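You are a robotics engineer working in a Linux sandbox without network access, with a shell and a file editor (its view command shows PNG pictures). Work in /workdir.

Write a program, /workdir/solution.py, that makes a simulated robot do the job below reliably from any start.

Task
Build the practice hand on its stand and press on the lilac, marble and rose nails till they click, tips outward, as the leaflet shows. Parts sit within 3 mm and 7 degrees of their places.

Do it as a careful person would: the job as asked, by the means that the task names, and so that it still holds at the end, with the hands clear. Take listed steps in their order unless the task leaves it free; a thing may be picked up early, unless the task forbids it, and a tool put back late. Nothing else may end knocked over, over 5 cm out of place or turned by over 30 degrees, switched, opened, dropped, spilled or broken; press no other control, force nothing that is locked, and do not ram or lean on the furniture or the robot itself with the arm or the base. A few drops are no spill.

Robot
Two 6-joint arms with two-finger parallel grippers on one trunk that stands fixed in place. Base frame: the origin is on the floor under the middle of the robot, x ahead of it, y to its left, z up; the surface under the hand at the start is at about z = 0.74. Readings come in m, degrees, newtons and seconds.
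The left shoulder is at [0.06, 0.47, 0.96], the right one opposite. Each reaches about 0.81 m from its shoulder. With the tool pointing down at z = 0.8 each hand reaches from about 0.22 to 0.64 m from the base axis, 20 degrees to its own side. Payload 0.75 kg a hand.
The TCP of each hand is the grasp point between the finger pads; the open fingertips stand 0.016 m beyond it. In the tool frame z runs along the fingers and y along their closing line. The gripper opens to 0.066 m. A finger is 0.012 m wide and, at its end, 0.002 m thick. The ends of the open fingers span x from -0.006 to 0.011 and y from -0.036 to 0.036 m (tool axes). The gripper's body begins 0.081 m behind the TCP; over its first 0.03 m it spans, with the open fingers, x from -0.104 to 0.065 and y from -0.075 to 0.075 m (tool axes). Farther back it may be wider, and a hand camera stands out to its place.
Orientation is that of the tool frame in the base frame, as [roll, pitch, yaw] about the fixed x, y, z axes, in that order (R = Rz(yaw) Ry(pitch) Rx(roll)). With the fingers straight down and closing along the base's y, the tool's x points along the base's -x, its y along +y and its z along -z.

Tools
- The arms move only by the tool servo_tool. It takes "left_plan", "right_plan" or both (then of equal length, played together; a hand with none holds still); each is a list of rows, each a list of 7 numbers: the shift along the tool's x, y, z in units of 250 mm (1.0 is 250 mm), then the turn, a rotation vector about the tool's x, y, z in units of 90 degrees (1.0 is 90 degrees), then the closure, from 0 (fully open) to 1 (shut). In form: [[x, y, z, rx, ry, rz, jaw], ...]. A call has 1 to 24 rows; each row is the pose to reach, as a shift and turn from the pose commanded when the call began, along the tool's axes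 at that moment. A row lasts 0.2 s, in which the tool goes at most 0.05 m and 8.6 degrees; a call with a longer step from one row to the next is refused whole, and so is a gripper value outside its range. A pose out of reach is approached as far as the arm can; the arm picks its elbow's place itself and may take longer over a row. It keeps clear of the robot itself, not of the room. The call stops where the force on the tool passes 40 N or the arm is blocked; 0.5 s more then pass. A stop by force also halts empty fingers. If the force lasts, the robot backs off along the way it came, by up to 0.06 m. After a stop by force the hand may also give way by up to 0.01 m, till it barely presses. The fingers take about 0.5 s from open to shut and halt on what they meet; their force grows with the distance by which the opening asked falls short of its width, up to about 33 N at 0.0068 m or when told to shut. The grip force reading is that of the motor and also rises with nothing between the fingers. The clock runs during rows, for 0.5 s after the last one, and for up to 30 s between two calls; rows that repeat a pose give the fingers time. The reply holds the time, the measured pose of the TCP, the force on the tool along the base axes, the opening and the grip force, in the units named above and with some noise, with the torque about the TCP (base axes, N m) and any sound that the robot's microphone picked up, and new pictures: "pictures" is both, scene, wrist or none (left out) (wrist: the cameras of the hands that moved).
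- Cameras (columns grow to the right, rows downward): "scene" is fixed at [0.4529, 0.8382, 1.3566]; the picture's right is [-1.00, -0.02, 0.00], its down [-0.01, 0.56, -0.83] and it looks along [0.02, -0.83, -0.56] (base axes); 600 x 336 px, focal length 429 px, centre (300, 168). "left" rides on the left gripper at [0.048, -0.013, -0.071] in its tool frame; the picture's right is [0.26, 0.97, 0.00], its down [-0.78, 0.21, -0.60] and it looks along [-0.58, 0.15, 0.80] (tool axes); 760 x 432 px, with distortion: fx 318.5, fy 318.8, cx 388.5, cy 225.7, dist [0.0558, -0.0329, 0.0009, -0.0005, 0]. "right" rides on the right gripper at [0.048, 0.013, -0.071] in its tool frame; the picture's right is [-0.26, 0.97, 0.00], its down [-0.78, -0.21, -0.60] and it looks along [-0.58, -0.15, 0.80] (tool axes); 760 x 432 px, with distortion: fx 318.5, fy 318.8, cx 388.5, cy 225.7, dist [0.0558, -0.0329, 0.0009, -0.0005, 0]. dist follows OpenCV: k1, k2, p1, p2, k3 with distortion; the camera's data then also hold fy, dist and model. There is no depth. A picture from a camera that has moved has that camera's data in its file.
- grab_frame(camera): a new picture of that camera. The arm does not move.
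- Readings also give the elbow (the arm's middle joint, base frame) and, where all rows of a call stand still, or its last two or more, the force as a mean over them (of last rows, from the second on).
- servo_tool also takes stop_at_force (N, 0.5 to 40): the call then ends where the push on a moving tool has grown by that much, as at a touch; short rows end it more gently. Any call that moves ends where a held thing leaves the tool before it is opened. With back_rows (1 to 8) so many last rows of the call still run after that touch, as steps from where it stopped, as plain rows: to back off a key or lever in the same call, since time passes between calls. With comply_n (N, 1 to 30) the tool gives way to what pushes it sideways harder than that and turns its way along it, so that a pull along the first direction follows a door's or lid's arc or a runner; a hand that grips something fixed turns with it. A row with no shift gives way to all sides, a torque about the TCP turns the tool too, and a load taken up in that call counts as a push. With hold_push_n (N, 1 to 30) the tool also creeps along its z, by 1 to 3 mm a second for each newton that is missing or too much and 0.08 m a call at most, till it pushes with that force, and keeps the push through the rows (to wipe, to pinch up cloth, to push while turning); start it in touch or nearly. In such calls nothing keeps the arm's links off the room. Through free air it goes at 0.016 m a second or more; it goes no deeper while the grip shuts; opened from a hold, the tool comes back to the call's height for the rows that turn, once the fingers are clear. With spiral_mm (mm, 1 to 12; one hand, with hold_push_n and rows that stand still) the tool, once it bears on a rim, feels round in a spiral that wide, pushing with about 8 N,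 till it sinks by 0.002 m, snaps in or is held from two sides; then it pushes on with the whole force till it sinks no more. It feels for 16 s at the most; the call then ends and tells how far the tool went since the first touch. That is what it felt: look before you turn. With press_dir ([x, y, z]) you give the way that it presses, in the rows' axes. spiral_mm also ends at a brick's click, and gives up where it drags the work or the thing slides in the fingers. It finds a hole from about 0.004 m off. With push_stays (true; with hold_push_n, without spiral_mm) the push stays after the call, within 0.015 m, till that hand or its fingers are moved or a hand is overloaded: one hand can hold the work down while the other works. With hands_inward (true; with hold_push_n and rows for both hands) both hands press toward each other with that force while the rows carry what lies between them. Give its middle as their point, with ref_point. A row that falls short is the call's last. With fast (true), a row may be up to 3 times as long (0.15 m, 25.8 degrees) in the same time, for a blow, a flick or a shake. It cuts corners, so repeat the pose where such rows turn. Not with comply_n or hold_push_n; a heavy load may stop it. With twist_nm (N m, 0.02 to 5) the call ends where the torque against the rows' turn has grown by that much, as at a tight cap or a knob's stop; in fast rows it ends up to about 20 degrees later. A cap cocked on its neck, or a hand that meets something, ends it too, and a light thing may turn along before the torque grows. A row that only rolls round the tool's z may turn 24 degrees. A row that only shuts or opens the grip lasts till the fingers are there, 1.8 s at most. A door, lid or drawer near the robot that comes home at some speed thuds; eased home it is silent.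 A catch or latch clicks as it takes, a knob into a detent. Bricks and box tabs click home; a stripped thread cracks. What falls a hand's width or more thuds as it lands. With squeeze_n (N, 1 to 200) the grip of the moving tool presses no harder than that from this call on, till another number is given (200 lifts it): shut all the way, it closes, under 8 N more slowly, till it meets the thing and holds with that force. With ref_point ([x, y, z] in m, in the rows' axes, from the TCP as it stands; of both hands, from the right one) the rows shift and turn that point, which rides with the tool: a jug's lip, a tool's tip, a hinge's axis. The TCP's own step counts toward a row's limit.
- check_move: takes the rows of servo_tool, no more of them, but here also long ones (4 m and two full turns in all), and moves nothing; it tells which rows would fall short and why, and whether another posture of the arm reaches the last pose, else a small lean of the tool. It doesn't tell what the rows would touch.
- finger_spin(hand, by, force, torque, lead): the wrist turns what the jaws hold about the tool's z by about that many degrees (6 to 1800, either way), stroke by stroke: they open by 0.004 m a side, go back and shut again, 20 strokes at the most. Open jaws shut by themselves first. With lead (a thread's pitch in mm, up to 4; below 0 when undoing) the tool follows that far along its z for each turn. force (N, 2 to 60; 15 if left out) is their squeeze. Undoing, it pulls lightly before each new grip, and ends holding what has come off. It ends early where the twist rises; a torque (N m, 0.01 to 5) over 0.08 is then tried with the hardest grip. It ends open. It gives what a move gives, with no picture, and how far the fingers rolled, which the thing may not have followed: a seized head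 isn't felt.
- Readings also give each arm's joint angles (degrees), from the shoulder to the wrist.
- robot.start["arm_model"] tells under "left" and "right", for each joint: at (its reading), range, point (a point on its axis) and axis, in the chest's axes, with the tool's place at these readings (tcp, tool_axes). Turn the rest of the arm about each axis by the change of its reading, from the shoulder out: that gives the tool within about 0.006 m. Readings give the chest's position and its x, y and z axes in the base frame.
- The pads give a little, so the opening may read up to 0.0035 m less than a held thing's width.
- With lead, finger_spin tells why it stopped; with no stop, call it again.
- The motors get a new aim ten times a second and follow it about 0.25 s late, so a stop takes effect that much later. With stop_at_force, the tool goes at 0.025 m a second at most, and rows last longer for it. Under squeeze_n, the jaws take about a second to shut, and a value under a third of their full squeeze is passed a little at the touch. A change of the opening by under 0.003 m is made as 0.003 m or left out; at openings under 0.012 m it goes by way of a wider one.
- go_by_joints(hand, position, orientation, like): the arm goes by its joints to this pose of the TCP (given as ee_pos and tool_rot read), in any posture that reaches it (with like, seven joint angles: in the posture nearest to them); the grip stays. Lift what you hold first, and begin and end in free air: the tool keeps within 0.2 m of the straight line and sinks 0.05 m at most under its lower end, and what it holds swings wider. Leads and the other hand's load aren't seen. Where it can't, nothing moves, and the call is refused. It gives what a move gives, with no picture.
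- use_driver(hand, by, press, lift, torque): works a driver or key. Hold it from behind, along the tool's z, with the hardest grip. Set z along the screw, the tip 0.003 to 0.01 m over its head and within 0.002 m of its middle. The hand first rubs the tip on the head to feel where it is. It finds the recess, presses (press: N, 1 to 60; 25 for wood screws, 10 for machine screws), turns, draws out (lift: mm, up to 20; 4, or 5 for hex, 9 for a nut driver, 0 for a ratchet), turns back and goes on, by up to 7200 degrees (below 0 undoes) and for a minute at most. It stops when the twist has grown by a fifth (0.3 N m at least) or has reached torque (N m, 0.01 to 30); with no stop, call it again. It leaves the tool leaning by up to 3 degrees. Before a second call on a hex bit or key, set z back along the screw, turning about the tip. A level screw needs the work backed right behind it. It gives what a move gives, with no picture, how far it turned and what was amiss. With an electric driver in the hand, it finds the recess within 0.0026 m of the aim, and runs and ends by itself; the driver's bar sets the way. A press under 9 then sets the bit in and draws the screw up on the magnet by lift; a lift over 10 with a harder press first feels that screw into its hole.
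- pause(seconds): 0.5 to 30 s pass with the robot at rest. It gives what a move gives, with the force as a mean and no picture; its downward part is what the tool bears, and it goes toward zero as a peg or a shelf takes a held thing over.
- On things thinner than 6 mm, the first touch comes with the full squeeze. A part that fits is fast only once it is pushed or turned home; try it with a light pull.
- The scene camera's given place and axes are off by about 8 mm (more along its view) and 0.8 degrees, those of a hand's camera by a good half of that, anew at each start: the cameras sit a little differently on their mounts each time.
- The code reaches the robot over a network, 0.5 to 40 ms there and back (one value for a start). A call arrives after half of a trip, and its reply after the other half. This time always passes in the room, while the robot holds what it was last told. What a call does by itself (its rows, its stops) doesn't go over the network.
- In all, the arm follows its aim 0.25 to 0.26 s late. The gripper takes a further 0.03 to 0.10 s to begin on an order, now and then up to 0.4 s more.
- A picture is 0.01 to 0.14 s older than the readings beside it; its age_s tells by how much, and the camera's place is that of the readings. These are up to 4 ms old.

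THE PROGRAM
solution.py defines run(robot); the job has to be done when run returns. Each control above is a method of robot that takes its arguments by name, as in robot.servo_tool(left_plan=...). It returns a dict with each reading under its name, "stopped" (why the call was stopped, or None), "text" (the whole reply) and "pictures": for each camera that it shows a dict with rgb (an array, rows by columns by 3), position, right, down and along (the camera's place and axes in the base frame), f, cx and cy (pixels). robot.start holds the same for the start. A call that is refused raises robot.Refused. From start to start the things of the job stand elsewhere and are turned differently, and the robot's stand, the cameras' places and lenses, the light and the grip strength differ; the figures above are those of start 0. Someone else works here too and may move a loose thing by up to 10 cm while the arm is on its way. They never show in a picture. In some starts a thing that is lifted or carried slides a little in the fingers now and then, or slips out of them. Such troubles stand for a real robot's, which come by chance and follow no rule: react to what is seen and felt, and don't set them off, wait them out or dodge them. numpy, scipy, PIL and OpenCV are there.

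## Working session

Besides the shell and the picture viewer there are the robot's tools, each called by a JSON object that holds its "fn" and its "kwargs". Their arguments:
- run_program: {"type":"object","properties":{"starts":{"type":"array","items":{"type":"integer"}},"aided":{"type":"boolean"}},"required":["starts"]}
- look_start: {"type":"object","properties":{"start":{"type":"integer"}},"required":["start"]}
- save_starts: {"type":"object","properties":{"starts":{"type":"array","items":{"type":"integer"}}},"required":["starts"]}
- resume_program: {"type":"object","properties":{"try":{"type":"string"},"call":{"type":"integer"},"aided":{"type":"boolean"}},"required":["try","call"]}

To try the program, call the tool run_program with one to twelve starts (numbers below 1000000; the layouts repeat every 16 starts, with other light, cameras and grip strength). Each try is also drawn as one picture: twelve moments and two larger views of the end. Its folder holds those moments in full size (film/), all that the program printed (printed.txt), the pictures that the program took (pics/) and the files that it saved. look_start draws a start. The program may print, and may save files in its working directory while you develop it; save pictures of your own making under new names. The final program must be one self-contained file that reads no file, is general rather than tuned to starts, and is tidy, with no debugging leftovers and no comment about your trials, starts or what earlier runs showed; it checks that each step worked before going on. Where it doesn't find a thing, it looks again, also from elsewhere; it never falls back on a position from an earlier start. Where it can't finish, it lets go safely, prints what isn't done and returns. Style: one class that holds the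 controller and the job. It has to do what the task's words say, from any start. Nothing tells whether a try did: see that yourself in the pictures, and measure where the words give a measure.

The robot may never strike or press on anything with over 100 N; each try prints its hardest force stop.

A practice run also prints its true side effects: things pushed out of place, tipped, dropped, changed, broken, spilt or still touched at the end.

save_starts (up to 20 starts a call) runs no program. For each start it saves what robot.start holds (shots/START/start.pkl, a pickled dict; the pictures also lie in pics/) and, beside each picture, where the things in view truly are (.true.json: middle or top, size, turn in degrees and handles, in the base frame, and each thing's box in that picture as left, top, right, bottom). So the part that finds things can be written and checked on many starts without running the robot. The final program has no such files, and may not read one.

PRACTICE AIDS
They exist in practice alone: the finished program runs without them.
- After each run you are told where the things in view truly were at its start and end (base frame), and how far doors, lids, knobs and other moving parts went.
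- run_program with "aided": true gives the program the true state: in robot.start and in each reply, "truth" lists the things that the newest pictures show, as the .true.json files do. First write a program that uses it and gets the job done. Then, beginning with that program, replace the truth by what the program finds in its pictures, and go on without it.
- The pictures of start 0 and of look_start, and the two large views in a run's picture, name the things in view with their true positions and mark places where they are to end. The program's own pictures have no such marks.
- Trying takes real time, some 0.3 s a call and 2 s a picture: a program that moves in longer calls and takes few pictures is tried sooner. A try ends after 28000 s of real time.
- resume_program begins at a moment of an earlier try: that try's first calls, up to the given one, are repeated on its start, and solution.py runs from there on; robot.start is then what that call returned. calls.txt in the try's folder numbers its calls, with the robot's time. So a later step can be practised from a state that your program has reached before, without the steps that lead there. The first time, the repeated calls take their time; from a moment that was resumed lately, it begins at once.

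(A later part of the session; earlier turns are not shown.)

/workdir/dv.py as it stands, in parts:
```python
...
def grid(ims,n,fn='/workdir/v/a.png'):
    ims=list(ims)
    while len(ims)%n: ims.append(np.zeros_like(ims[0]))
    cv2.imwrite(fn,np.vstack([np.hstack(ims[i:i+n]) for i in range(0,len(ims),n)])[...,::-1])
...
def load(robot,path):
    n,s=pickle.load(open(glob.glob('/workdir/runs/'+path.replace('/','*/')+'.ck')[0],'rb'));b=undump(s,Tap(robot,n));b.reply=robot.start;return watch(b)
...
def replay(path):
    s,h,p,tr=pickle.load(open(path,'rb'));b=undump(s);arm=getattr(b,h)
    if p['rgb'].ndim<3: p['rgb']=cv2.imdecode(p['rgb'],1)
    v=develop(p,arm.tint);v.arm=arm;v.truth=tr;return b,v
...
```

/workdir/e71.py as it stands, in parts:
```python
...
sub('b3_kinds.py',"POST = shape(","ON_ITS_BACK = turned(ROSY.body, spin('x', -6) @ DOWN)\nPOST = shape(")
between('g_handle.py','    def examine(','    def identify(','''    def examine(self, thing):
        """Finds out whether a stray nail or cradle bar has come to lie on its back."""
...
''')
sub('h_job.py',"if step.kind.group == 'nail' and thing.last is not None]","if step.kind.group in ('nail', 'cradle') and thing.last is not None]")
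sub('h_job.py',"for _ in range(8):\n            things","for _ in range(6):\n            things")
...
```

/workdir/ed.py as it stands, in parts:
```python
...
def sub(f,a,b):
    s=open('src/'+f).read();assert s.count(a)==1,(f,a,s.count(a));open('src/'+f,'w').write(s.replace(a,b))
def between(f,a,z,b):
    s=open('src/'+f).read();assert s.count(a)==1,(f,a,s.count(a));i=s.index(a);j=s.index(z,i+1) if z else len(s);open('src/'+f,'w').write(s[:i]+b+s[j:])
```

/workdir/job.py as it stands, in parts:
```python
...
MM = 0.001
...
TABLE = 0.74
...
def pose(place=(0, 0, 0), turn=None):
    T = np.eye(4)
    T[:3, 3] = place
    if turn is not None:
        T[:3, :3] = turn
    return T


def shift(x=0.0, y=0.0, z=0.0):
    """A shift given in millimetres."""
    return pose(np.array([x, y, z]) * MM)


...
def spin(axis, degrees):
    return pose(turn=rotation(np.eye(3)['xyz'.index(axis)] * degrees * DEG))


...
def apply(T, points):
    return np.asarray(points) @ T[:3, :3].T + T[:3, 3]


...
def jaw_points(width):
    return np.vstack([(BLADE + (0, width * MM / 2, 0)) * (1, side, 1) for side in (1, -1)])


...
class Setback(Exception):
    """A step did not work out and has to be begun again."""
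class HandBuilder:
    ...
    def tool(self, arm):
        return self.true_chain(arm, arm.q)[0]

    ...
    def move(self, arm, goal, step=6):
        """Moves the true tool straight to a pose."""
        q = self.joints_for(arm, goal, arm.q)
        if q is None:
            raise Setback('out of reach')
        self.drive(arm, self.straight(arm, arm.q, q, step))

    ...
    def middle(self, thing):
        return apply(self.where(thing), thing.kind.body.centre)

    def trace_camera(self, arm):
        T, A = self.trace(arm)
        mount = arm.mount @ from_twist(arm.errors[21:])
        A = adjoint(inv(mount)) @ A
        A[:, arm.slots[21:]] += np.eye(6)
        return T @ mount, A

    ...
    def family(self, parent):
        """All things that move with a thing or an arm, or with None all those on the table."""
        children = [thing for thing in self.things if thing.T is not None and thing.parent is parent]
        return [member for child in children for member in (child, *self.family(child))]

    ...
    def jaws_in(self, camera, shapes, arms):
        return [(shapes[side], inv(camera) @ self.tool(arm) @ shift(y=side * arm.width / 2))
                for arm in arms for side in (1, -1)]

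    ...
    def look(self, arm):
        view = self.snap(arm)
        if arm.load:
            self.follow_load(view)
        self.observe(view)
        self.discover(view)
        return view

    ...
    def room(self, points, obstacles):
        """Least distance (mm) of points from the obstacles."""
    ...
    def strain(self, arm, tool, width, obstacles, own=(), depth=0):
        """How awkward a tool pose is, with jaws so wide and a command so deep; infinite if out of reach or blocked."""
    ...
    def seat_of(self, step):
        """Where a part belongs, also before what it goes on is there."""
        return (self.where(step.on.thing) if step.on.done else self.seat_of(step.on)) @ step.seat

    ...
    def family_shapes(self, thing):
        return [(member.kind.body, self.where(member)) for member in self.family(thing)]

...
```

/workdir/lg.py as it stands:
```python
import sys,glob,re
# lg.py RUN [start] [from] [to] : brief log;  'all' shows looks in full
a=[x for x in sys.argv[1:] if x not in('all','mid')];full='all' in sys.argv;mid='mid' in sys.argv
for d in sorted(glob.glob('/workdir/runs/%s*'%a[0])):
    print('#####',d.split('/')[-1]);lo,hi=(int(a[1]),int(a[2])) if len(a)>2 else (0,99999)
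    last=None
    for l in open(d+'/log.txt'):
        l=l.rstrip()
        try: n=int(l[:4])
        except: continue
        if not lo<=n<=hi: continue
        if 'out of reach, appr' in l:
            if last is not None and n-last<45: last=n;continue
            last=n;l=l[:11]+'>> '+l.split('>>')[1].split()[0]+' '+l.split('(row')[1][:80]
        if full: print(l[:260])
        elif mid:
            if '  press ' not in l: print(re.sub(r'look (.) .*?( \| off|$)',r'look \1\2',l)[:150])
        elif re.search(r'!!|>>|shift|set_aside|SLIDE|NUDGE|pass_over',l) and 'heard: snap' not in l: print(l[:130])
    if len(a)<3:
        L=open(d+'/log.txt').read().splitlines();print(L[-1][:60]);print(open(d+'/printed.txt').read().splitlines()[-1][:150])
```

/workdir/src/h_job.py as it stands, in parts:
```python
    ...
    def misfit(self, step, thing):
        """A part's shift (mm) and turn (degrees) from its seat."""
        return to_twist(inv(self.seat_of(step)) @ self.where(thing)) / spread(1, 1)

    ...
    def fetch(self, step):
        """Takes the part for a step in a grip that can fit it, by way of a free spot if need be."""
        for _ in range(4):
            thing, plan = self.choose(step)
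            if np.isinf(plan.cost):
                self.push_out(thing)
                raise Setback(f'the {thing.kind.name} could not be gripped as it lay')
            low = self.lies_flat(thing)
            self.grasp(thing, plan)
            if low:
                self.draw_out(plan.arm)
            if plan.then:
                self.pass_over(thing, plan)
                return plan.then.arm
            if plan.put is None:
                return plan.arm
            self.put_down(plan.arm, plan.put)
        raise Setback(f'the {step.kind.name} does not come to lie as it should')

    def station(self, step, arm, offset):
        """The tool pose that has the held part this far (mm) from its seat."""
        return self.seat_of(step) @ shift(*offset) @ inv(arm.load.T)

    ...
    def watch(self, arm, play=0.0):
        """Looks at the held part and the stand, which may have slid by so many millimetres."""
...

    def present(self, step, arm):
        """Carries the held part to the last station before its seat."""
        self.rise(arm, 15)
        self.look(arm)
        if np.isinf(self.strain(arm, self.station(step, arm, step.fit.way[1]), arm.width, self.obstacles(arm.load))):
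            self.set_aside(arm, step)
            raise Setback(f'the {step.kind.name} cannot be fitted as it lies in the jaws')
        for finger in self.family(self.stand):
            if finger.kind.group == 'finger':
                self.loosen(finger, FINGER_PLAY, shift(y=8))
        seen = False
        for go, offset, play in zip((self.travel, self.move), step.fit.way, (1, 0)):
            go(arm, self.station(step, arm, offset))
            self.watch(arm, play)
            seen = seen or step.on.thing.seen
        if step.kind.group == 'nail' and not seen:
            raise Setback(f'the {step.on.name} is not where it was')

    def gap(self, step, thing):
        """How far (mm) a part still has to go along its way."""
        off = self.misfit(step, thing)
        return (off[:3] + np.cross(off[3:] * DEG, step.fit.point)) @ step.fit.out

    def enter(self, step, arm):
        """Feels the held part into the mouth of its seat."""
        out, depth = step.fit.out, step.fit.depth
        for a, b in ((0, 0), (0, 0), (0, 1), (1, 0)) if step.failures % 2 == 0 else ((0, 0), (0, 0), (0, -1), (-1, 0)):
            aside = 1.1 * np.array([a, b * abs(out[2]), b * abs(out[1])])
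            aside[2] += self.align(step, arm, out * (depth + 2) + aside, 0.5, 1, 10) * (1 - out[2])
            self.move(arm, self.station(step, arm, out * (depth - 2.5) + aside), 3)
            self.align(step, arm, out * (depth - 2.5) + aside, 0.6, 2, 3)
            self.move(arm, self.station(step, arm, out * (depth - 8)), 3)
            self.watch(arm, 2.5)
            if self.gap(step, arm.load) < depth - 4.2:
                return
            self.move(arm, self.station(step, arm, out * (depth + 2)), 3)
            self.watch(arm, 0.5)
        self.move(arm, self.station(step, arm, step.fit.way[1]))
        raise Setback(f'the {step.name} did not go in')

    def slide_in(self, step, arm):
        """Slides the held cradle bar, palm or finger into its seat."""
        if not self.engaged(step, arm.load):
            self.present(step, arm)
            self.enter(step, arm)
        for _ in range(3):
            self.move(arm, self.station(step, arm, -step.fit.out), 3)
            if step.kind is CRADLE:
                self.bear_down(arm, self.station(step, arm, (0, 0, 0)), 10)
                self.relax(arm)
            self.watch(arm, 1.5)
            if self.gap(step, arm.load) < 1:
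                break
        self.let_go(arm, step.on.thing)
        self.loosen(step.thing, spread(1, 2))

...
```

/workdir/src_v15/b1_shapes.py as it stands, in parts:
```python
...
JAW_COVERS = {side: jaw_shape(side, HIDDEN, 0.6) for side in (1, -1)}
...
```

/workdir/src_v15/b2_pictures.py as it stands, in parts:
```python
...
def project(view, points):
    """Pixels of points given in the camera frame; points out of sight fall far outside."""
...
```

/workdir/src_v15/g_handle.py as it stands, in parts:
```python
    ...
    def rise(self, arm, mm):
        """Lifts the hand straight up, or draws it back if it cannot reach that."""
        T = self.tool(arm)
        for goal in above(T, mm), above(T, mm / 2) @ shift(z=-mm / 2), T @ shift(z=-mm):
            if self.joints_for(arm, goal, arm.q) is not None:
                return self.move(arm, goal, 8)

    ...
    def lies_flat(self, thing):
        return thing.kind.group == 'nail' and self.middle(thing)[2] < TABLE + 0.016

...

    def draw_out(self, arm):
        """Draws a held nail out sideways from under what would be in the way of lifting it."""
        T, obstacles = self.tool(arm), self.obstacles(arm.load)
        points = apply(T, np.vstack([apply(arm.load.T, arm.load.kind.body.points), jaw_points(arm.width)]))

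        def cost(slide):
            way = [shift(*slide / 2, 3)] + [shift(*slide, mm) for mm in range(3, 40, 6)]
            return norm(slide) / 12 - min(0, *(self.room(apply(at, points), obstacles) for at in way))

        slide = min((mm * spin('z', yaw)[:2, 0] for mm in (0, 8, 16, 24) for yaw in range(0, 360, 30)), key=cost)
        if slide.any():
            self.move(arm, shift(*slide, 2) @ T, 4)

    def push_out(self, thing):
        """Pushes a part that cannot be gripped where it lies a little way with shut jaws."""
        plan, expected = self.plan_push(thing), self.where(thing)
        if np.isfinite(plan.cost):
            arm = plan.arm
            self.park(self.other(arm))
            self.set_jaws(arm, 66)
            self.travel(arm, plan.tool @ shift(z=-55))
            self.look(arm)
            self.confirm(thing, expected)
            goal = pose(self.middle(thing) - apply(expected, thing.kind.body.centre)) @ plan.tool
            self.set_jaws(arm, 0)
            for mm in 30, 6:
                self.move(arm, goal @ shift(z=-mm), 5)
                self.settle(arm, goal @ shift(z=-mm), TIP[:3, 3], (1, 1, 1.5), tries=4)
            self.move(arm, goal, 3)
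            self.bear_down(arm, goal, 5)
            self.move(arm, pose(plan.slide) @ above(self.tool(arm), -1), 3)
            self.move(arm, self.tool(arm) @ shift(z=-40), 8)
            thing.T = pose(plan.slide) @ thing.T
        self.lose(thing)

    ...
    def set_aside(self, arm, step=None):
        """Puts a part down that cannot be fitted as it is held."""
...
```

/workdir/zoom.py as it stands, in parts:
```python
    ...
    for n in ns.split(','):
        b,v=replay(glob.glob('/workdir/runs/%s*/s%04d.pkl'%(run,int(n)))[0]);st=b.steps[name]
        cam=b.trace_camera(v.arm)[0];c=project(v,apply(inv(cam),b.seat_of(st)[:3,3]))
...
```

```bash
cd /workdir && python3 lg.py 095_start189 328 375 mid | cut -c1-100 | grep -v "look [lr]$"; python3 lg.py 095_start191 184 230 mid | cut -c1-100 | grep -v "look [lr]$";python3 lg.py 095_start196 318 375 mid | cut -c1-100 | grep -v "look [lr]$"; sed -n 1,60p src/b1_shapes.py
```

```text
##### 095_start189
 328  906s   aligned  | off [ -0.4 -15.4   0.4  -0.    0.1  -0.2]
 330  912s   look l | off [  0.5 -12.9   0.4  -0.3   0.3  -0.3]
 332  919s   look l | off [ 0.9 -8.5 -1.8 -2.3 -0.2  0.5]
 335  927s   look l | off [ 1.1 -8.3 -0.7 -0.4 -0.2  0.4]
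 338  938s   look l | off [ 1.2 -8.3 -0.7 -1.  -0.1  0.4]
 338  938s let_go
 343  946s   look l | off [ 0.6 -5.5 -0.1 -0.9 -0.5 -0. ]
 343  947s review
 345  950s   look l | off [ 0.3 -5.2 -0.2 -1.5  0.1 -0.4]
 345  950s   !! in install the little finger does not sit in its place
 345  950s recover
 345  950s review
 347  953s   look l | off [ 0.2 -5.2 -0.2 -1.5  0.4 -0.9]
 347  953s == little finger failures 1
 347  956s grasp short finger left cost 1 lean 7 at [444.7  71.8 774. ]
 357  967s   width 13.799999999999999 [-0.   0.1  0.2  0.2  0.  -0. ]
 359  973s   look l | off [-0.1 -0.5 -0.6 -1.  -0.4  0.1]
 359  973s let_go
 364  981s   look l | off [ 0.  -0.4 -1.7 -2.2 -0.5  0.5]
 364  981s == DONE little finger [ 0.1 -0.2 -0.1 -0.1 -0.3  0.3]
 364  981s == thumb failures 0
 364  985s identify thumb
 364  985s   is thumb True
 364  987s grasp thumb right cost 1 lean 16 at [ 521.  -180.5  755.2]
 375 1005s   width 16.6 [-0.   0.4 -0.4  1.1 -0.1  0. ]
 375 1005s present
##### 095_start191
 186  569s   aligned  | off [ -0.1 -13.6   0.8  -0.5  -0.4  -0.4]
 188  577s   look l | off [-0.  -8.5  2.   1.8  0.1  0.3]
 190  585s   look l | off [ 1.1 -2.   1.4  1.3  0.2  0. ]
 192  591s   look l | off [ 1.1 -1.8  1.1  1.2  0.  -0.1]
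 194  600s   look l | off [ 1.3 -2.8  1.3  1.9 -0.1 -0.1]
 194  600s let_go
 199  609s   look l | off [-0.3 -2.3  1.4  1.3  0.5 -3. ]
 199  609s review
 201  615s   look l | off [-0.5 -1.8  1.1  1.2  0.6 -2.4]
 201  615s   !! in install the middle finger does not sit in its place
 201  615s recover
 201  615s review
 203  627s   look l | off [-0.2 -1.8  0.8  0.9  0.3 -2.5]
 203  627s == middle finger failures 1
 203  627s == DONE middle finger [-0.1 -1.7  0.   0.1  0.2 -2.6]
 203  627s == index finger failures 0
 203  646s identify medium finger
 206  666s   is medium finger True
 206  676s grasp medium finger right cost 5 lean 32 at [ 515.6 -170.8  754.1]
 217  700s   width 15.5 [ 0.  -2.  -1.2  1.1 -0.2 -0.1]
 217  700s present
 221  717s   look r | off [  1.  -25.5  17.1   0.6  -0.4   0.5]
 223  727s   look r | off [ -2.1 -20.4   6.7   0.5   0.1  -0. ]
 230  741s   aligned  | off [ -0.2 -19.5   0.9  -2.3   2.    0.8]
##### 095_start196
 323  751s   look l | off [ 4.   3.6 34.9  0.3 -0.7 -0.2]
 325  756s   look l | off [-0.2  0.9 20.9  0.4  0.1  0.3]
 327  760s   aligned  | off [ 0.5 -0.2 15.8  0.3 -0.  -0.2]
 328  762s   aligned  | off [-0.2  0.1 13.2 -0.   0.3  0.2]
 330  768s   look l | off [-0.   1.4  9.8 -0.7 -0.  -0.1]
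 332  775s   look l | off [-0.4  0.8 -0.1 -1.7 -0.7  0.5]
 332  775s let_go
 336  783s   look l | off [-0.6 -0.4  3.5 -6.  -2.  -0. ]
 336  783s review
 339  789s   look l | off [ 0.2 -0.3  4.5 -5.1 -0.6  0.3]
 339  789s   !! in install the palm does not sit in its place
 339  789s recover
 339  789s review
 341  792s   look l | off [ 0.4 -0.2  4.5 -4.8 -0.4  0.4]
 341  792s == palm failures 1
 341  798s shift [0. 0. 0.]
 341  800s grasp palm left cost 18 lean 35 at [547.1  67.6 767.6]
 350  824s   width 55.599999999999994 [ 0.1 -1.  -2.7  1.9  0.1  0.1]
 350  824s present
 352  830s   look l | off [-0.4 -2.5 16.3 -4.8 -2.1  0.3]
 354  835s   look l | off [-1.1 -1.1 32.5  0.6  0.2 -0.5]
 356  840s   look l | off [ 1.6  1.5 25.2  0.5 -0.8  0.3]
 360  849s   aligned  | off [ 0.2 -0.2 16.1  0.5  0.   0. ]
 361  851s   aligned  | off [ 0.3  0.3 13.9  0.   0.1  0. ]
 363  856s   look l | off [-0.3 -0.7  2.5 -0.7  0.1  0.1]
 365  862s   look l | off [-0.1  0.4 -0.2  0.4  0.3 -0. ]
 365  862s let_go
 369  868s   look l | off [-0.1  0.3 -0.2 -0.6 -1.3 -0.2]
 369  868s == DONE palm [-0.2  0.2  0.1 -0.3 -0.4 -0. ]
 369  868s == middle finger failures 0
 369  872s identify long finger
 374  887s   is long finger True
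 374  899s grasp long finger right cost 6 lean 32 at [544.7 -70.2 754. ]
# ---------------------------------------------------------------- shapes (mm)

SKIN, WHITE, BOARD, PURPLE, ROSE, PALE, WOOD, GREY, DARK, HIDDEN = range(10)


def shape(*solids):
    """A body made of convex solids, each given as (corner points, tone)."""
    planes, first, edges, normals, owner, corners = [], [], [], [], [], []
    for k, (points, _) in enumerate(solids):
        points = np.asarray(points, float)
        hull = ConvexHull(points)
        faces, face = np.unique(hull.equations.round(5), axis=0, return_inverse=True)
        face = face.ravel()
        for a, (triangle, others) in enumerate(zip(hull.simplices, hull.neighbors)):
            for j, b in enumerate(others):
                if a < b and face[a] != face[b]:
                    edges.append(points[np.delete(triangle, j)] * MM)
                    normals.append(faces[[face[a], face[b]], :3])
                    owner.append(k)
        first.append(sum(map(len, planes)))
        planes.append(faces * [1, 1, 1, MM])
        corners.append(points[hull.vertices] * MM)
    points = np.vstack(corners)
    centre = (points.min(0) + points.max(0)) / 2
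    return Bag(planes=np.vstack(planes), first=np.array(first), edges=np.array(edges), normals=np.array(normals),
               owner=np.array(owner), corners=corners, middles=np.array([c.mean(0) for c in corners]),
               tones=np.array([tone for _, tone in solids]), points=points, centre=centre,
               radius=norm(points - centre, axis=1).max())


def box(x, y, z):
    return np.array(list(product(x, y, z)), float)


def prism(outline, *heights):
    return np.array([(x, y, z) for x, y in outline for z in heights], float)


def peg(x, y, half_x, half_y, low, high, chamfer, depth=None):
    return np.vstack([box((-half_x, half_x), (-half_y, half_y), (low, high - (depth or chamfer))),
                      box((chamfer - half_x, half_x - chamfer), (chamfer - half_y, half_y - chamfer), (high,))]) + (x, y, 0)


def stand_shape():
    post = [(58 + 6.2 * np.cos(a), -6.5 + 6.2 * np.sin(a)) for a in np.arange(12) * np.pi / 6]
    return shape((peg(0, 0, 90, 100, 8.1, 10, 1.8), WHITE), (box((-90, 90), (-100, 100), (0, 8.1)), HIDDEN),
                 (peg(-10, 26.6, 23.9, 38.9, 10, 24, 1.8), WHITE), (prism(post, 10, 27), WHITE),
                 (peg(-10, 21, 7, 18, 24, 38, 2, 3.3), GREY), *[(peg(x, -70.2, 4, 4, 10, 17.8, 1.6, 2.4), GREY) for x in (-40, 20)])


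def cradle_shape():
    def arc(radii, angles):
        return [(r * np.sin(a * DEG), 120 - r * np.cos(a * DEG)) for r in radii for a in angles]

    joints = np.linspace(-29.45, 29.45, 9)
    return shape(*[(prism(arc((114.2, 137.7), joints[k:k + 2]), 0.9, 17.2), PURPLE) for k in range(8)],
                 *[(prism(arc((116, 136), (a - 0.7, a + 0.7)), 16, 20), PURPLE) for a in (-27.8, -14, 0, 14, 27.8)])


def palm_shape():
```

```bash
cd /workdir && python3 - <<'P'
from ed import *
between('h_job.py','    def present(self, step, arm):','        for finger in self.family(self.stand):','''    def can_fit(self, step, arm):
        """Whether the arm can bring the held part before its seat as it lies in the jaws."""
        return np.isfinite(self.strain(arm, self.station(step, arm, step.fit.way[1]), arm.width, self.obstacles(arm.load)))

    def present(self, step, arm):
        """Carries the held part to the last station before its seat."""
        self.rise(arm, 15)
        self.look(arm)
        if not self.can_fit(step, arm):
            self.set_aside(arm, step)
            raise Setback(f'the {step.kind.name} cannot be fitted as it lies in the jaws')
''')
sub('h_job.py','''for a, b in ((0, 0), (0, 0), (0, 1), (1, 0)) if step.failures % 2 == 0 else ((0, 0), (0, 0), (0, -1), (-1, 0)):''','''for a, b in (0, 0), (0, 0), ((0, 1), (0, -1), (1, 0), (-1, 0))[step.failures % 4]:''')
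sub('h_job.py','''            self.move(arm, self.station(step, arm, out * (depth + 2)), 3)
            self.watch(arm, 0.5)
        self.move(arm, self.station(step, arm, step.fit.way[1]))
        raise Setback(f'the {step.name} did not go in')
''','''            if abs(self.misfit(step, arm.load)[3]) > 8:
                break
            self.move(arm, self.station(step, arm, out * (depth + 2)), 3)
            self.watch(arm, 0.5)
        raise Setback(f'the {step.name} did not go in')

    def back_out(self, step, arm):
        """Draws the held part straight back; it may lie otherwise in the jaws than it seems, so it is to be taken anew."""
        arm.load.seen = False
        way = max(step.fit.depth + 6 - self.gap(step, arm.load), 4) * MM * step.fit.out
        self.move(arm, pose(self.seat_of(step)[:3, :3] @ way) @ self.tool(arm), 3)
''')
sub('h_job.py','''            self.present(step, arm)
            self.enter(step, arm)
''','''            self.present(step, arm)
            try:
                self.enter(step, arm)
            except Setback:
                if arm.load:
                    self.back_out(step, arm)
                raise
''')
sub('h_job.py','''            low = self.lies_flat(thing)
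''','''            low = self.lies_flat(thing) or thing.kind.group == 'finger' and self.middle(thing)[2] < TABLE + 0.025
''')
between('g_handle.py','    def draw_out(self, arm):','    def push_out(self, thing):','''    def draw_out(self, arm):
        """Draws a held nail or finger out sideways from under what would be in the way of lifting it."""
        T, obstacles, body = self.tool(arm), self.obstacles(arm.load), arm.load.kind.body
        overhead = obstacles if arm.load.kind.group == 'nail' else self.family_shapes(self.stand)
        points = apply(T, np.vstack([apply(arm.load.T, np.vstack([body.points, body.edges.mean(1)])), jaw_points(arm.width)]))

        def cost(slide):
            ahead = [self.room(apply(shift(*slide * share, 3), points), obstacles) for share in (0.5, 1) if slide.any()]
            over = [self.room(apply(shift(*slide, mm), points), overhead) for mm in range(3, 40, 6)]
            return norm(slide) / 12 - min(0, *ahead, *over)

        if cost(np.zeros(2)) > 0.7:
            slide = min((mm * spin('z', yaw)[:2, 0] for mm in (0, 8, 16, 24, 36, 50) for yaw in range(0, 360, 30)), key=cost)
            self.move(arm, shift(*slide, 2) @ T, 4)

''')
P
./build.sh; cat ed.py; grep -n "def present" -B6 -A22 src/h_job.py | head -50
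python3 - <<'P'
import re,glob
# swing after failed pushes that later succeeded
for d,n0 in [('092_start161',137),('093_start164',171),('093_start164',213),('093_start171',132),('094_start174',150),('095_start194',169),('094_start177',200),('092_start163',243),('095_start195',238),('092_start150',324),('092_start156',280),('092_start188',305)]:
    o=[];al=0
    for l in open('/workdir/runs/'+d+'/log.txt'):
        n=int(l[:4])
        if n<n0: continue
        if l.rstrip().endswith('let_go') or '!!' in l: break
        if 'aligned' in l: al=1
        elif al and 'off' in l: o.append(l.split('off')[1].strip());al=0
    print(d,' '.join(o))
P
```

```text
import os;os.chdir('/workdir')
def sub(f,a,b):
    s=open('src/'+f).read();assert s.count(a)==1,(f,a,s.count(a));open('src/'+f,'w').write(s.replace(a,b))
def between(f,a,z,b):
    s=open('src/'+f).read();assert s.count(a)==1,(f,a,s.count(a));i=s.index(a);j=s.index(z,i+1) if z else len(s);open('src/'+f,'w').write(s[:i]+b+s[j:])
135-            raise Setback(f'the {arm.load.kind.name} is not in the jaws as it was')
136-
137-    def can_fit(self, step, arm):
138-        """Whether the arm can bring the held part before its seat as it lies in the jaws."""
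139-        return np.isfinite(self.strain(arm, self.station(step, arm, step.fit.way[1]), arm.width, self.obstacles(arm.load)))
140-
141:    def present(self, step, arm):
142-        """Carries the held part to the last station before its seat."""
143-        self.rise(arm, 15)
144-        self.look(arm)
145-        if not self.can_fit(step, arm):
146-            self.set_aside(arm, step)
147-            raise Setback(f'the {step.kind.name} cannot be fitted as it lies in the jaws')
148-        for finger in self.family(self.stand):
149-            if finger.kind.group == 'finger':
150-                self.loosen(finger, FINGER_PLAY, shift(y=8))
151-        seen = False
152-        for go, offset, play in zip((self.travel, self.move), step.fit.way, (1, 0)):
153-            go(arm, self.station(step, arm, offset))
154-            self.watch(arm, play)
155-            seen = seen or step.on.thing.seen
156-        if step.kind.group == 'nail' and not seen:
157-            raise Setback(f'the {step.on.name} is not where it was')
158-
159-    def gap(self, step, thing):
160-        """How far (mm) a part still has to go along its way."""
161-        off = self.misfit(step, thing)
162-        return (off[:3] + np.cross(off[3:] * DEG, step.fit.point)) @ step.fit.out
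163-
092_start161 [ -0.5 -14.9   1.2   0.    0.4   0.5] [  0.3 -10.7   1.5   1.3   0.5  -0.3]
093_start164 [  0.8 -14.5  -0.1  -0.6   0.3   0.5] [  1.1 -14.5   0.1  -0.4   0.2   0.2] [  1.1 -15.1   0.7   0.2  -0.   -0.1] [  1.2 -15.1   0.9   0.5   0.1  -0.1]
093_start164 [  1.2 -14.8   1.    0.3   0.1   0.5] [  1.3 -13.9   0.9   0.9   0.1  -0.2] [  2.  -10.6   1.2   1.8  -0.    0.1]
093_start171 [ -1.3 -14.9   0.1   0.1   0.3  -0.5] [ 1.1 -9.6  0.8  0.8  0.2 -0.7]
094_start174 [ -0.8 -15.3   0.1   0.8  -0.   -0.8] [ -0.3 -10.6   1.1   1.9   0.1   0.2]
095_start194 [  1.4 -14.8   0.3   0.1   0.3   0.1] [ 1.2 -9.8  0.9  0.8  0.1 -0.2]
094_start177 [ -0.9 -13.9  -0.2  -0.9  -0.2  -0.3] [ 1.2 -5.2 -0.5 -0.7  0.1 -0.3]
092_start163 [  0.6 -13.3  -0.2  -0.3   0.5  -0. ] [ -0.2 -10.   -0.1  -0.4   0.1   0.1]
095_start195 [  0.3 -14.1   0.3   0.2   0.1   0.5] [  1.  -14.    0.1   0.    0.1   0.2] [ 0.8 -9.6  0.2  0.3 -0.  -0.3]
092_start150 [  1.  -14.    0.4  -0.3   0.1   0.3] [  0.5 -11.9   0.5  -0.6   0.3  -0. ]
092_start156 [ -0.1 -13.4   0.1  -0.3  -0.3  -0.7] [ 0.2 -8.7  0.5 -0.6 -0.2 -0.4]
092_start188 [ -0.2 -13.8  -0.7  -1.2  -0.2  -0.5] [ 0.8 -6.6 -0.2 -0.3 -0.2  0.2]
```

```bash
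cd /workdir && python3 - <<'P'
from ed import *
between('h_job.py','    def can_fit(self, step, arm):','    def present(self, step, arm):','')
sub('h_job.py','        if not self.can_fit(step, arm):','        if np.isinf(self.strain(arm, self.station(step, arm, step.fit.way[1]), arm.width, self.obstacles(arm.load))):')
P
./build.sh; grep -n "^def align" -A62 src/b2_pictures.py; grep -n "def finger_shape" -A22 src/b1_shapes.py; python3 show.py 095_start197 4 3 330,190,470,310 166 170 181 228 233 317
```

```text
179:def align(view, bodies, covers, doubt, widely=False):
180-    """Fits (body, pose) pairs, whose twists have the joint covariance doubt, to the edges in a picture."""
181-    count = len(bodies)
182-    twists, reach = (search(view, bodies, covers, doubt), np.full(count, 10)) if widely else (np.zeros((count, 6)), None)
183-    for _ in range(6):
184-        placed = [(body, T @ from_twist(twist)) for (body, T), twist in zip(bodies, twists)]
185-        rims = [outline(view, body, T, placed + covers) for body, T in placed]
186-        if reach is None:
187-            blocks = [doubt[6 * k:6 * k + 6, 6 * k:6 * k + 6] for k in range(count)]
188-            reach = np.array([np.sqrt(np.max(np.sum(rim.J @ block * rim.J, 1), initial=0)) for rim, block in zip(rims, blocks)])
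189-            reach = np.clip(2 * reach + 2, 5, 40)
190-        edges = [find_edges(view, rim, int(far)) if len(rim.J) else None for rim, far in zip(rims, reach)]
191-        start, noises = twists.copy(), [shape_noise(rim) for rim in rims]
192-        for share in (0.5, 0.35, 0.25, 0.18):
193-            H, pull, hits = np.zeros((6 * count, 6 * count)), np.zeros((count, 6)), np.zeros(count)
194-            for k, rim in enumerate(rims):
195-                if edges[k]:
196-                    width = max(reach[k] * share, 0.9)
197-                    offset, weight = nearest_edge(*edges[k], rim.J @ (twists[k] - start[k]), width)
198-                    weighted = solve(noises[k] + np.diag((1.5 * width) ** 2 / (weight + 1e-6)), rim.J).T
199-                    H[6 * k:6 * k + 6, 6 * k:6 * k + 6] = weighted @ rim.J
200-                    pull[k], hits[k] = weighted @ (offset + rim.J @ start[k]), weight.mean()
201-            twists = (doubt @ solve(np.eye(6 * count) + H @ doubt, pull.ravel())).reshape(-1, 6)
202-        if reach.max() <= 4:
203-            break
204-        reach = np.maximum(reach * 0.5, 4)
205-    score = np.average(hits, weights=[len(rim.J) ** 0.5 + 1e-6 for rim in rims])
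206-    return Bag(twists=twists, H=H, pull=pull.ravel(), hits=hits, rims=rims, score=score)
207-
208-
209-def stencil(body, tone, yaw, grid, cells):
210-    """A body seen from above on a grid: +1 where it has the tone, and as much below 0 in a band around that."""
211-    mask = np.zeros((2 * cells + 1,) * 2, np.uint8)
212-    for corners in (c for c, own in zip(body.corners, body.tones) if own == tone):
213-        hull = cv2.convexHull((apply(spin('z', yaw), corners - body.centre)[:, :2] / grid + cells).astype(np.float32))
214-        cv2.fillConvexPoly(mask, np.round(hull * 8).astype(np.int32), 1, shift=3)
215-    mask = cv2.erode(mask, np.ones((2, 2), np.uint8)) if mask.sum() > 60 else mask
216-    band = cv2.dilate(mask, np.ones((9, 9), np.uint8)) - cv2.dilate(mask, np.ones((3, 3), np.uint8))
217-    return (mask / mask.sum() - band / band.sum()).astype(np.float32)
218-
219-
220-def candidates(view, camera, scene, kind, most, leaflet, glaring):
221-    """Poses on the table at which a picture looks like a thing of this kind, leaving out what the scene explains.
222-
223-    With glaring, all that is overexposed passes for its colour.
224-    """
225-    body, grid = kind.body, kind.grid * MM
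226-    height = TABLE + kind.lies[0] * MM
227-    xs, ys = np.arange(0.2, 0.78, grid), np.arange(-0.52, 0.52, grid)
228-    rays = apply(inv(camera), np.stack(np.broadcast_arrays(xs[None], ys[:, None], height + body.centre[2]), -1))
229-    pixels = project(view, rays)
230-    free = in_frame(view, pixels) & (norm(rays, axis=2) < 0.5)
231-    if leaflet is not None:
232-        free &= (xs[None] < leaflet[0] + 0.03) | (np.abs(ys[:, None] - leaflet[1]) > 0.26)
233-    depth, met = first_met(scene, rays[free])
234-    free[free] = depth > 0.995
235-    layers = [(tone, share, ((sample(np.maximum(view.maps[tone], glaring * view.glare), pixels) - 0.5) * free).astype(np.float32))
236-              for tone, share in kind.tones]
237-    rows, columns = np.nonzero(cv2.blur(layers[0][2], (5, 5)) > 0.25)
238-    if not len(rows):
239-        return []
240-    cells = int(body.radius / grid) + 5
241-    y0, x0 = max(rows.min() - cells, 0), max(columns.min() - cells, 0)
76:def finger_shape(length, half_width, half_height):
77-    """A finger along -y from the shoulder of its peg, nail bed up."""
78-    widths = *(half_width + np.array([0.5, 0, 0.5, -0.2])), 7.55
79-    tops = *(half_height + np.array([0.2, -0.4, 0.37])), 7.9, 7.0
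80-    body = [ring(y, width, 0.15 - half_height, top) for y, width, top in zip(np.linspace(0, 19.8 - length, 5), widths, tops)]
81-    bed = [ring(y - length, *section) for y, *section in ((21, 7.2, -7.8, 3.5), (9, 6.9, -7.1, 3.55), (3.5, 5.7, -4.4, 3.7), (0, 1.8, 1.1, 3.4))]
82-    return shape(*[(np.vstack(rings), SKIN) for rings in (body[:2], body[1:4], body[3:], bed)],
83-                 (peg(0, 0, 4.6, 4.6, 0, 17.5, 1.9, 2.9)[:, [0, 2, 1]], PALE))
84-
85-
86-def nail_shape(tone):
87-    """A nail with its tip at -y."""
88-    sections = (13.45, 3.9, 3.8), (12, 6.4, 4.5), (10, 7.25, 4.9), (1, 7.3, 5.3), (-6, 6.2, 4.5), (-10, 4.4, 3.6), (-13.45, 1.05, 1.8)
89-    arch = (1, 0), (0.98, 0.3), (0.85, 0.68), (0.45, 0.97)
90-    return shape(([(side * across * width, y, up * top) for y, width, top in sections for across, up in arch for side in (1, -1)], tone))
91-
92-
93-def jaw_shape(side, tone, margin):
94-    """A jaw with its inner face at y = 0."""
95-    blade = np.array([(8, 0, 16), (-1.9, 0, 16), (8, 1.75, 16), (-1.9, 1.75, 16),
96-                      (19, 5.6, -42), (19.7, 26.8, -42), (-22.6, 5.6, -42), (-22.6, 13, -42)])
97-    blade += margin * np.array([(1, -1, 1), (-1, -1, 1), (1, 1, 1), (-1, 1, 1), (1, -1, 0), (1, 1, 0), (-1, -1, 0), (-1, 1, 0)])
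98-    root = [(15.5 + 13 * np.cos(a * DEG), y, 13 * np.sin(a * DEG) - 51.3) for a in range(-40, 101, 20) for y in (4.5, 33)]
166 medi:0.81/0.6 shor:0.83/0.8 thum:0.64/0.3 medi:0.81/0.6
170 stan:0.83/0.2 crad:0.73/0.4 palm:0.70/0.1 long:0.82/0.6 thum:0.54/0.4 medi:0.81/0.6
181 stan:0.82/0.2 crad:0.69/0.4 palm:0.76/0.1 long:0.83/0.6 thum:0.50/0.2 medi:0.83/0.6
228 medi:0.83/1.0 shor:0.81/1.0 marb:0.81/0.8 lila:0.82/1.0 rose:0.87/0.5 medi:0.83/0.7
233 stan:0.83/0.2 crad:0.75/0.4 palm:0.84/0.1 long:0.84/0.6 thum:0.72/0.3 medi:0.80/0.6
317 stan:0.85/0.4 crad:0.69/0.5 palm:0.75/0.2 long:0.83/0.7 thum:0.72/0.2 medi:0.66/0.7
```

View /workdir/v/a.png

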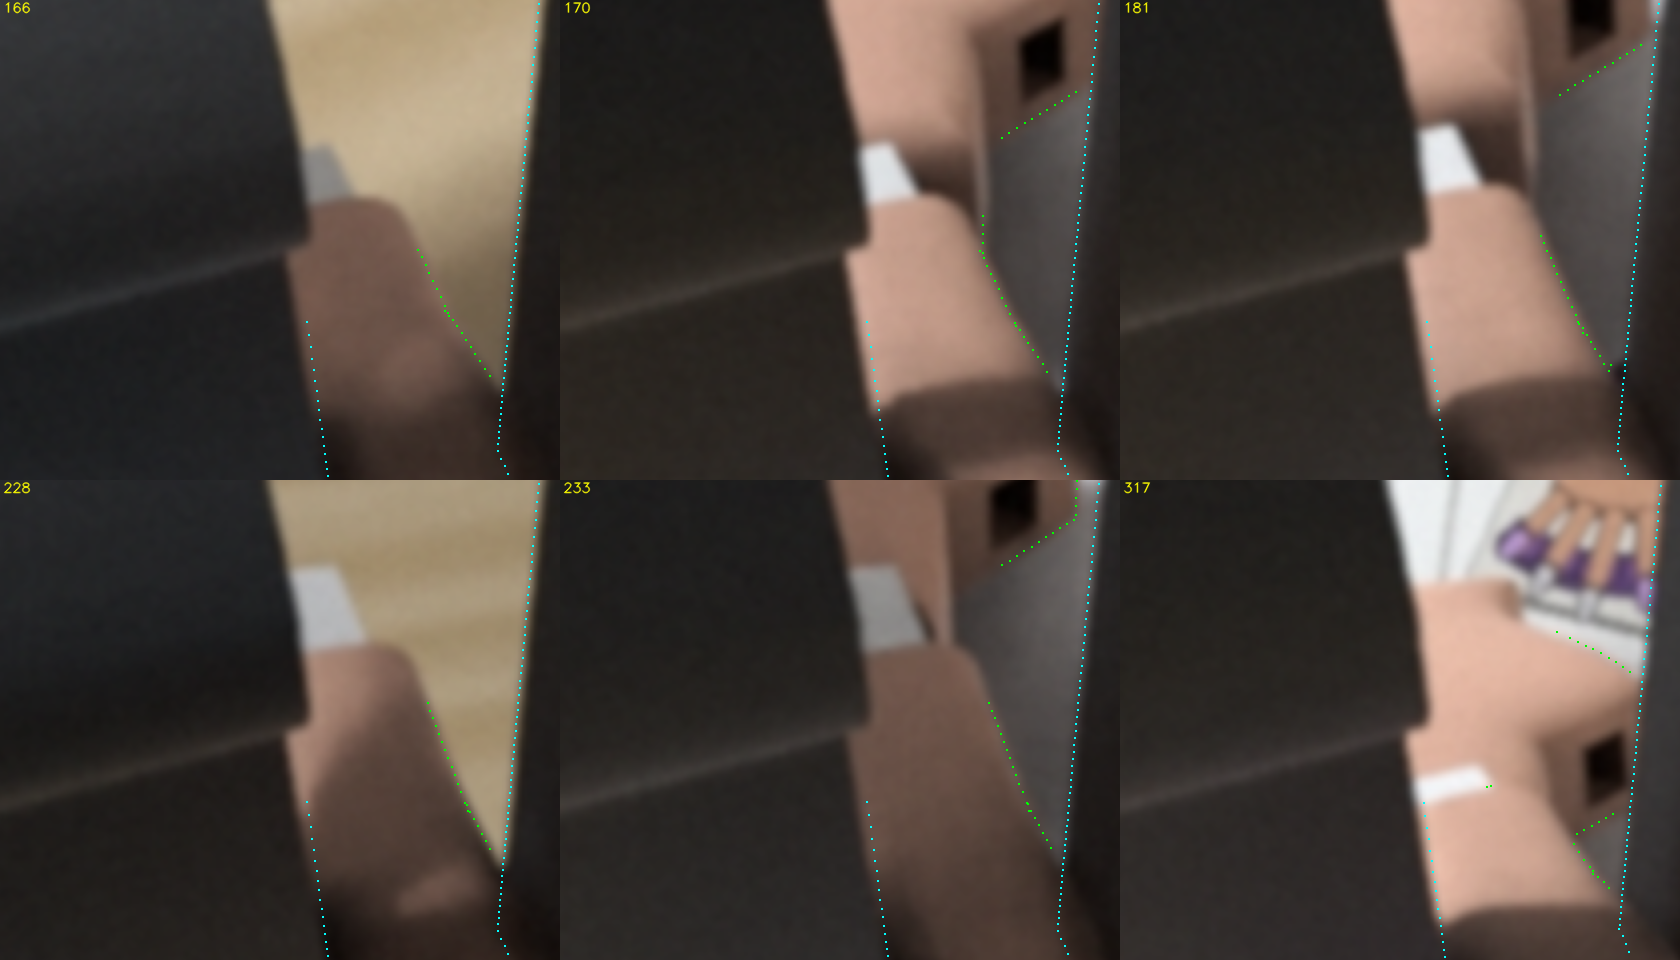

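```bash
cd /workdir && sed -n 93,112p src/b1_shapes.py; grep -n "JAW" src/b3_kinds.py; sed -n '/^def outline/,/^def find_edges/p' src/b2_pictures.py; cat > t10.py <<'P'
from dv import *
ims=[]
for a in sys.argv[1:]:
    r,n=a.split(':');f=glob.glob('runs/%s*/s%04d.pkl'%(r,int(n)))[0];b,v=replay(f)
    cam=b.trace_camera(v.arm)[0];sc=3;x0,y0,x1,y1=(290,170,470,330)
    im=np.clip(v.rgb**0.6*255**0.4,0,255).astype(np.uint8);im=cv2.resize(im[y0:y1,x0:x1],None,fx=sc,fy=sc,interpolation=cv2.INTER_CUBIC)
    for body,T in b.jaws_in(cam,JAW_COVERS,[v.arm]):
        for c in body.corners:
            P=apply(T,c);P=P[P[:,2]>0.004];
            E=np.vstack([p+(q-p)*np.linspace(0,1,12)[:,None] for p in P for q in P])
            px=project(v,E);ok=np.abs(E[:,:2]/E[:,2:]).max(1)<1.2
            h=cv2.convexHull(np.float32((px[ok]-[x0,y0]+.5)*sc)).astype(int);cv2.polylines(im,[h],True,(255,255,0),1)
    im=np.ascontiguousarray(im[::-1,::-1]);cv2.putText(im,a+' w%.0f'%v.width,(3,12),0,.45,(0,255,0),1);ims.append(im)
grid(ims,3)
P
python3 t10.py 095_start197:166 095_start197:510 095_start194:383 095_start189:330 095_start191:188 095_start186:$(grep -m1 -A12 "== middle finger" runs/095_start186/log.txt | grep "off" | head -1 | cut -c1-4 | tr -d ' ')
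```

```text
def jaw_shape(side, tone, margin):
    """A jaw with its inner face at y = 0."""
    blade = np.array([(8, 0, 16), (-1.9, 0, 16), (8, 1.75, 16), (-1.9, 1.75, 16),
                      (19, 5.6, -42), (19.7, 26.8, -42), (-22.6, 5.6, -42), (-22.6, 13, -42)])
    blade += margin * np.array([(1, -1, 1), (-1, -1, 1), (1, 1, 1), (-1, 1, 1), (1, -1, 0), (1, 1, 0), (-1, -1, 0), (-1, 1, 0)])
    root = [(15.5 + 13 * np.cos(a * DEG), y, 13 * np.sin(a * DEG) - 51.3) for a in range(-40, 101, 20) for y in (4.5, 33)]
    root += [(-22, 4.5, -40), (-33, 5, -68), (-33, 33, -68)]
    return shape((blade * (1, side, 1), tone), (np.array(root) * (1, side, 1), HIDDEN))


JAWS = {side: jaw_shape(side, DARK, 0) for side in (1, -1)}
JAW_COVERS = {side: jaw_shape(side, HIDDEN, 0.6) for side in (1, -1)}


def cast(body, origin, rays):
    """Depth (in ray lengths) and tone of the first solid that each ray meets."""
    depth, tone = np.full(len(rays), np.inf), np.full(len(rays), -1)
    near = np.flatnonzero(norm(np.cross(rays, body.centre - origin), axis=1) < body.radius * norm(rays, axis=1))
    if len(near):
        slope = rays[near].astype(np.float32) @ body.planes[:, :3].T.astype(np.float32)
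def outline(view, body, T, scene, gap=3.0):
    """Visible outline points of a body at T in the camera frame, and how a twist of it moves them in the picture."""
    eye = inv(T)[:3, 3]
    facing = np.einsum('efk,ek->ef', body.normals, eye - body.edges[:, 0]) > 0
    rim = (facing[:, 0] != facing[:, 1]) & (body.tones[body.owner] != HIDDEN)
    ends, owner = body.edges[rim], body.owner[rim]
    seen = apply(T, ends)
    length = norm(np.diff(seen[..., :2] / np.maximum(seen[..., 2:], 0.03), axis=1)[:, 0], axis=1) * view.focal[0]
    total = np.r_[0, np.cumsum(np.minimum(length, 1500))]
    at = np.arange(gap / 2, total[-1], gap)
    e = np.searchsorted(total, at, side='right') - 1
    along = ends[e, 1] - ends[e, 0]
    points = ends[e, 0] + along * ((at - total[e]) / np.diff(total)[e])[:, None]
    out = np.cross(along, points - eye)
    out *= (np.sign(np.sum(out * (points - body.middles[owner[e]]), 1)) / norm(out, axis=1))[:, None]
    rays, tone = apply(T, points + 0.25 * MM * out), body.tones[owner[e]]
    pixels = project(view, apply(T, points))
    keep = np.isinf(first_met([(body, T)], rays)[0])
    whole = max(keep.sum(), 1)
    depth, behind = first_met(scene, rays)
    blends = (behind == tone) | (behind == HIDDEN) | (tone == PALE) & np.isin(behind, (WHITE, GREY))
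    keep = in_frame(view, pixels) & (rays[:, 2] > 0.02) & ~blends & ((depth - 1) * norm(rays, axis=1) > -1.5 * MM)
    points, along, rays, pixels, tone = (a[keep] for a in (points, along, rays, pixels, tone))
    moves = np.stack([project(view, apply(T, points + 1e-6 * axis)) - pixels for axis in np.eye(3)], 2) / 1e-6
    tangent = np.einsum('nik,nk->ni', moves, along)
    normal = tangent[:, ::-1] * [1, -1] / np.maximum(norm(tangent, axis=1), 1e-9)[:, None]
    normal *= np.sign(np.sum(normal * (project(view, rays) - pixels), 1))[:, None]
    moves = np.concatenate([moves, np.cross(points[:, None], moves)], 2)
    return Bag(points=points, pixels=pixels, normal=normal, tone=tone, shown=len(points) / whole,
               moves=moves, J=np.einsum('nik,ni->nk', moves, normal))


def shape_noise(rim):
    """How a model's errors and a picture's blur shift neighbouring outline points alike (square pixels)."""
    scale = norm(rim.J[:, :3], axis=1) * SHAPE_ERROR
    return np.outer(scale, scale) * np.exp(-0.5 * cdist(rim.points, rim.points, 'sqeuclidean') / 0.012 ** 2) + 0.25 ** 2


def find_edges(view, rim, reach):Traceback (most recent call last):
  File "/workdir/t10.py", line 13, in <module>
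    im=np.ascontiguousarray(im[::-1,::-1]);cv2.putText(im,a+' w%.0f'%v.width,(3,12),0,.45,(0,255,0),1);ims.append(im)
                                                                     ^^^^^^^
AttributeError: 'types.SimpleNamespace' object has no attribute 'width'
```

View /workdir/v/a.png

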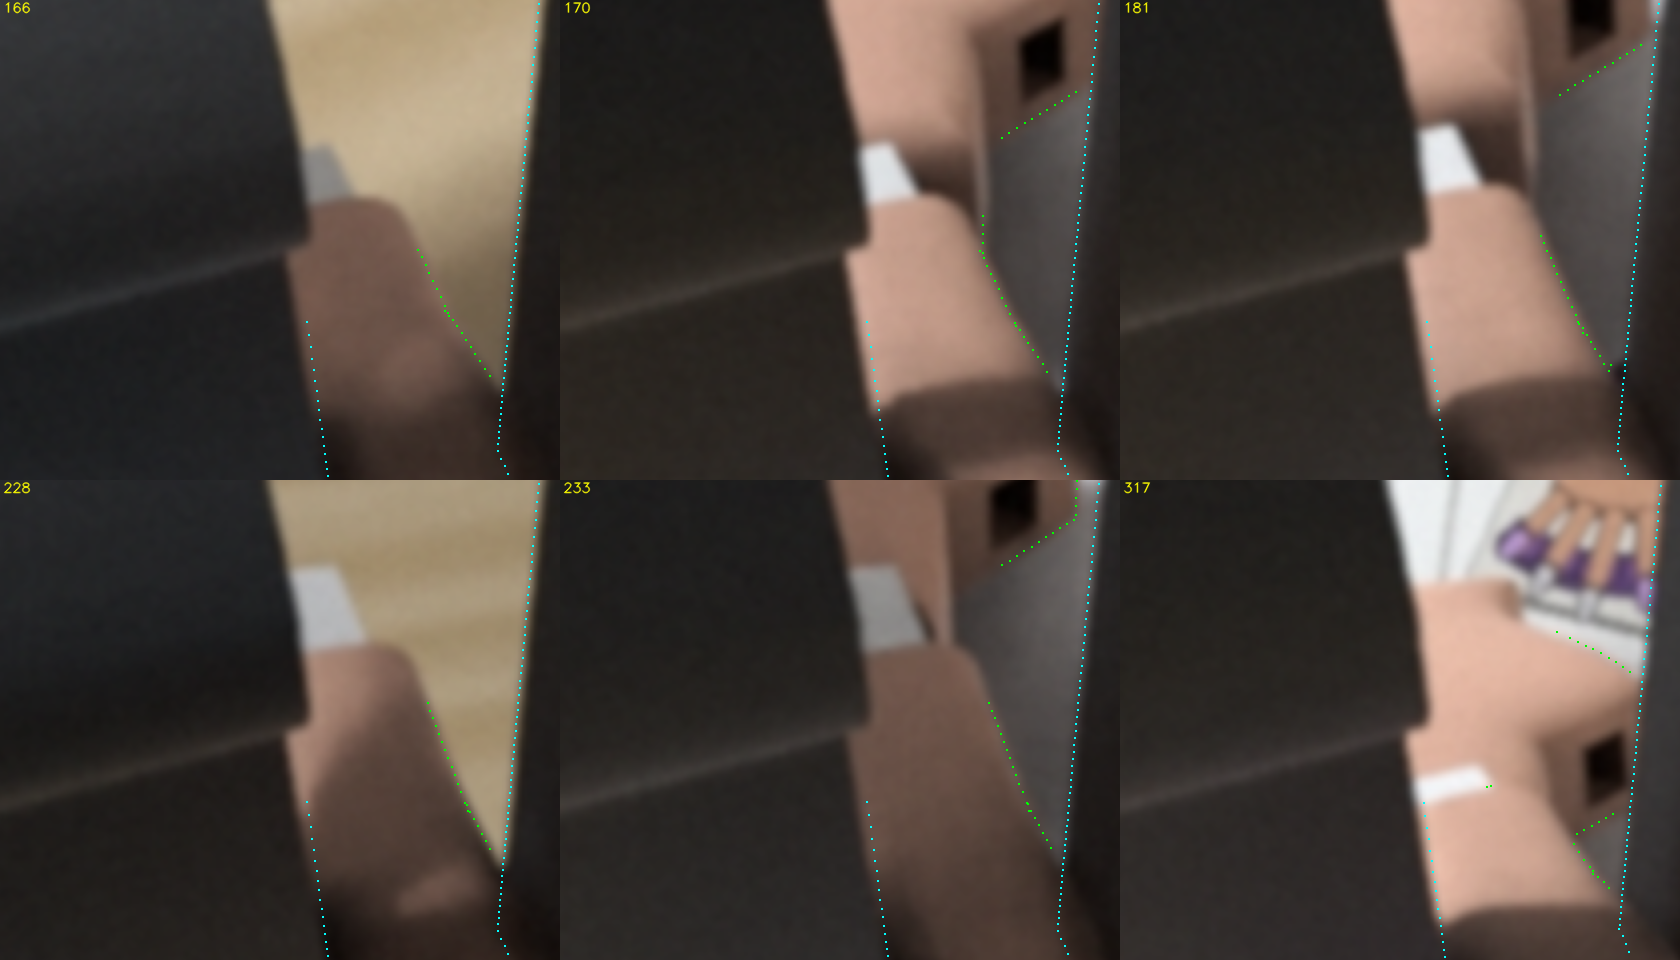

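```bash
cd /workdir && sed -i 's/%v.width/%v.arm.width/; s/(290,170,470,330)/(250,130,530,400)/; s/sc=3;/sc=2;/' t10.py && python3 t10.py 095_start197:166 095_start197:510 095_start194:383 095_start189:330 095_start191:188 095_start196:69
```

```text
(no output)
```

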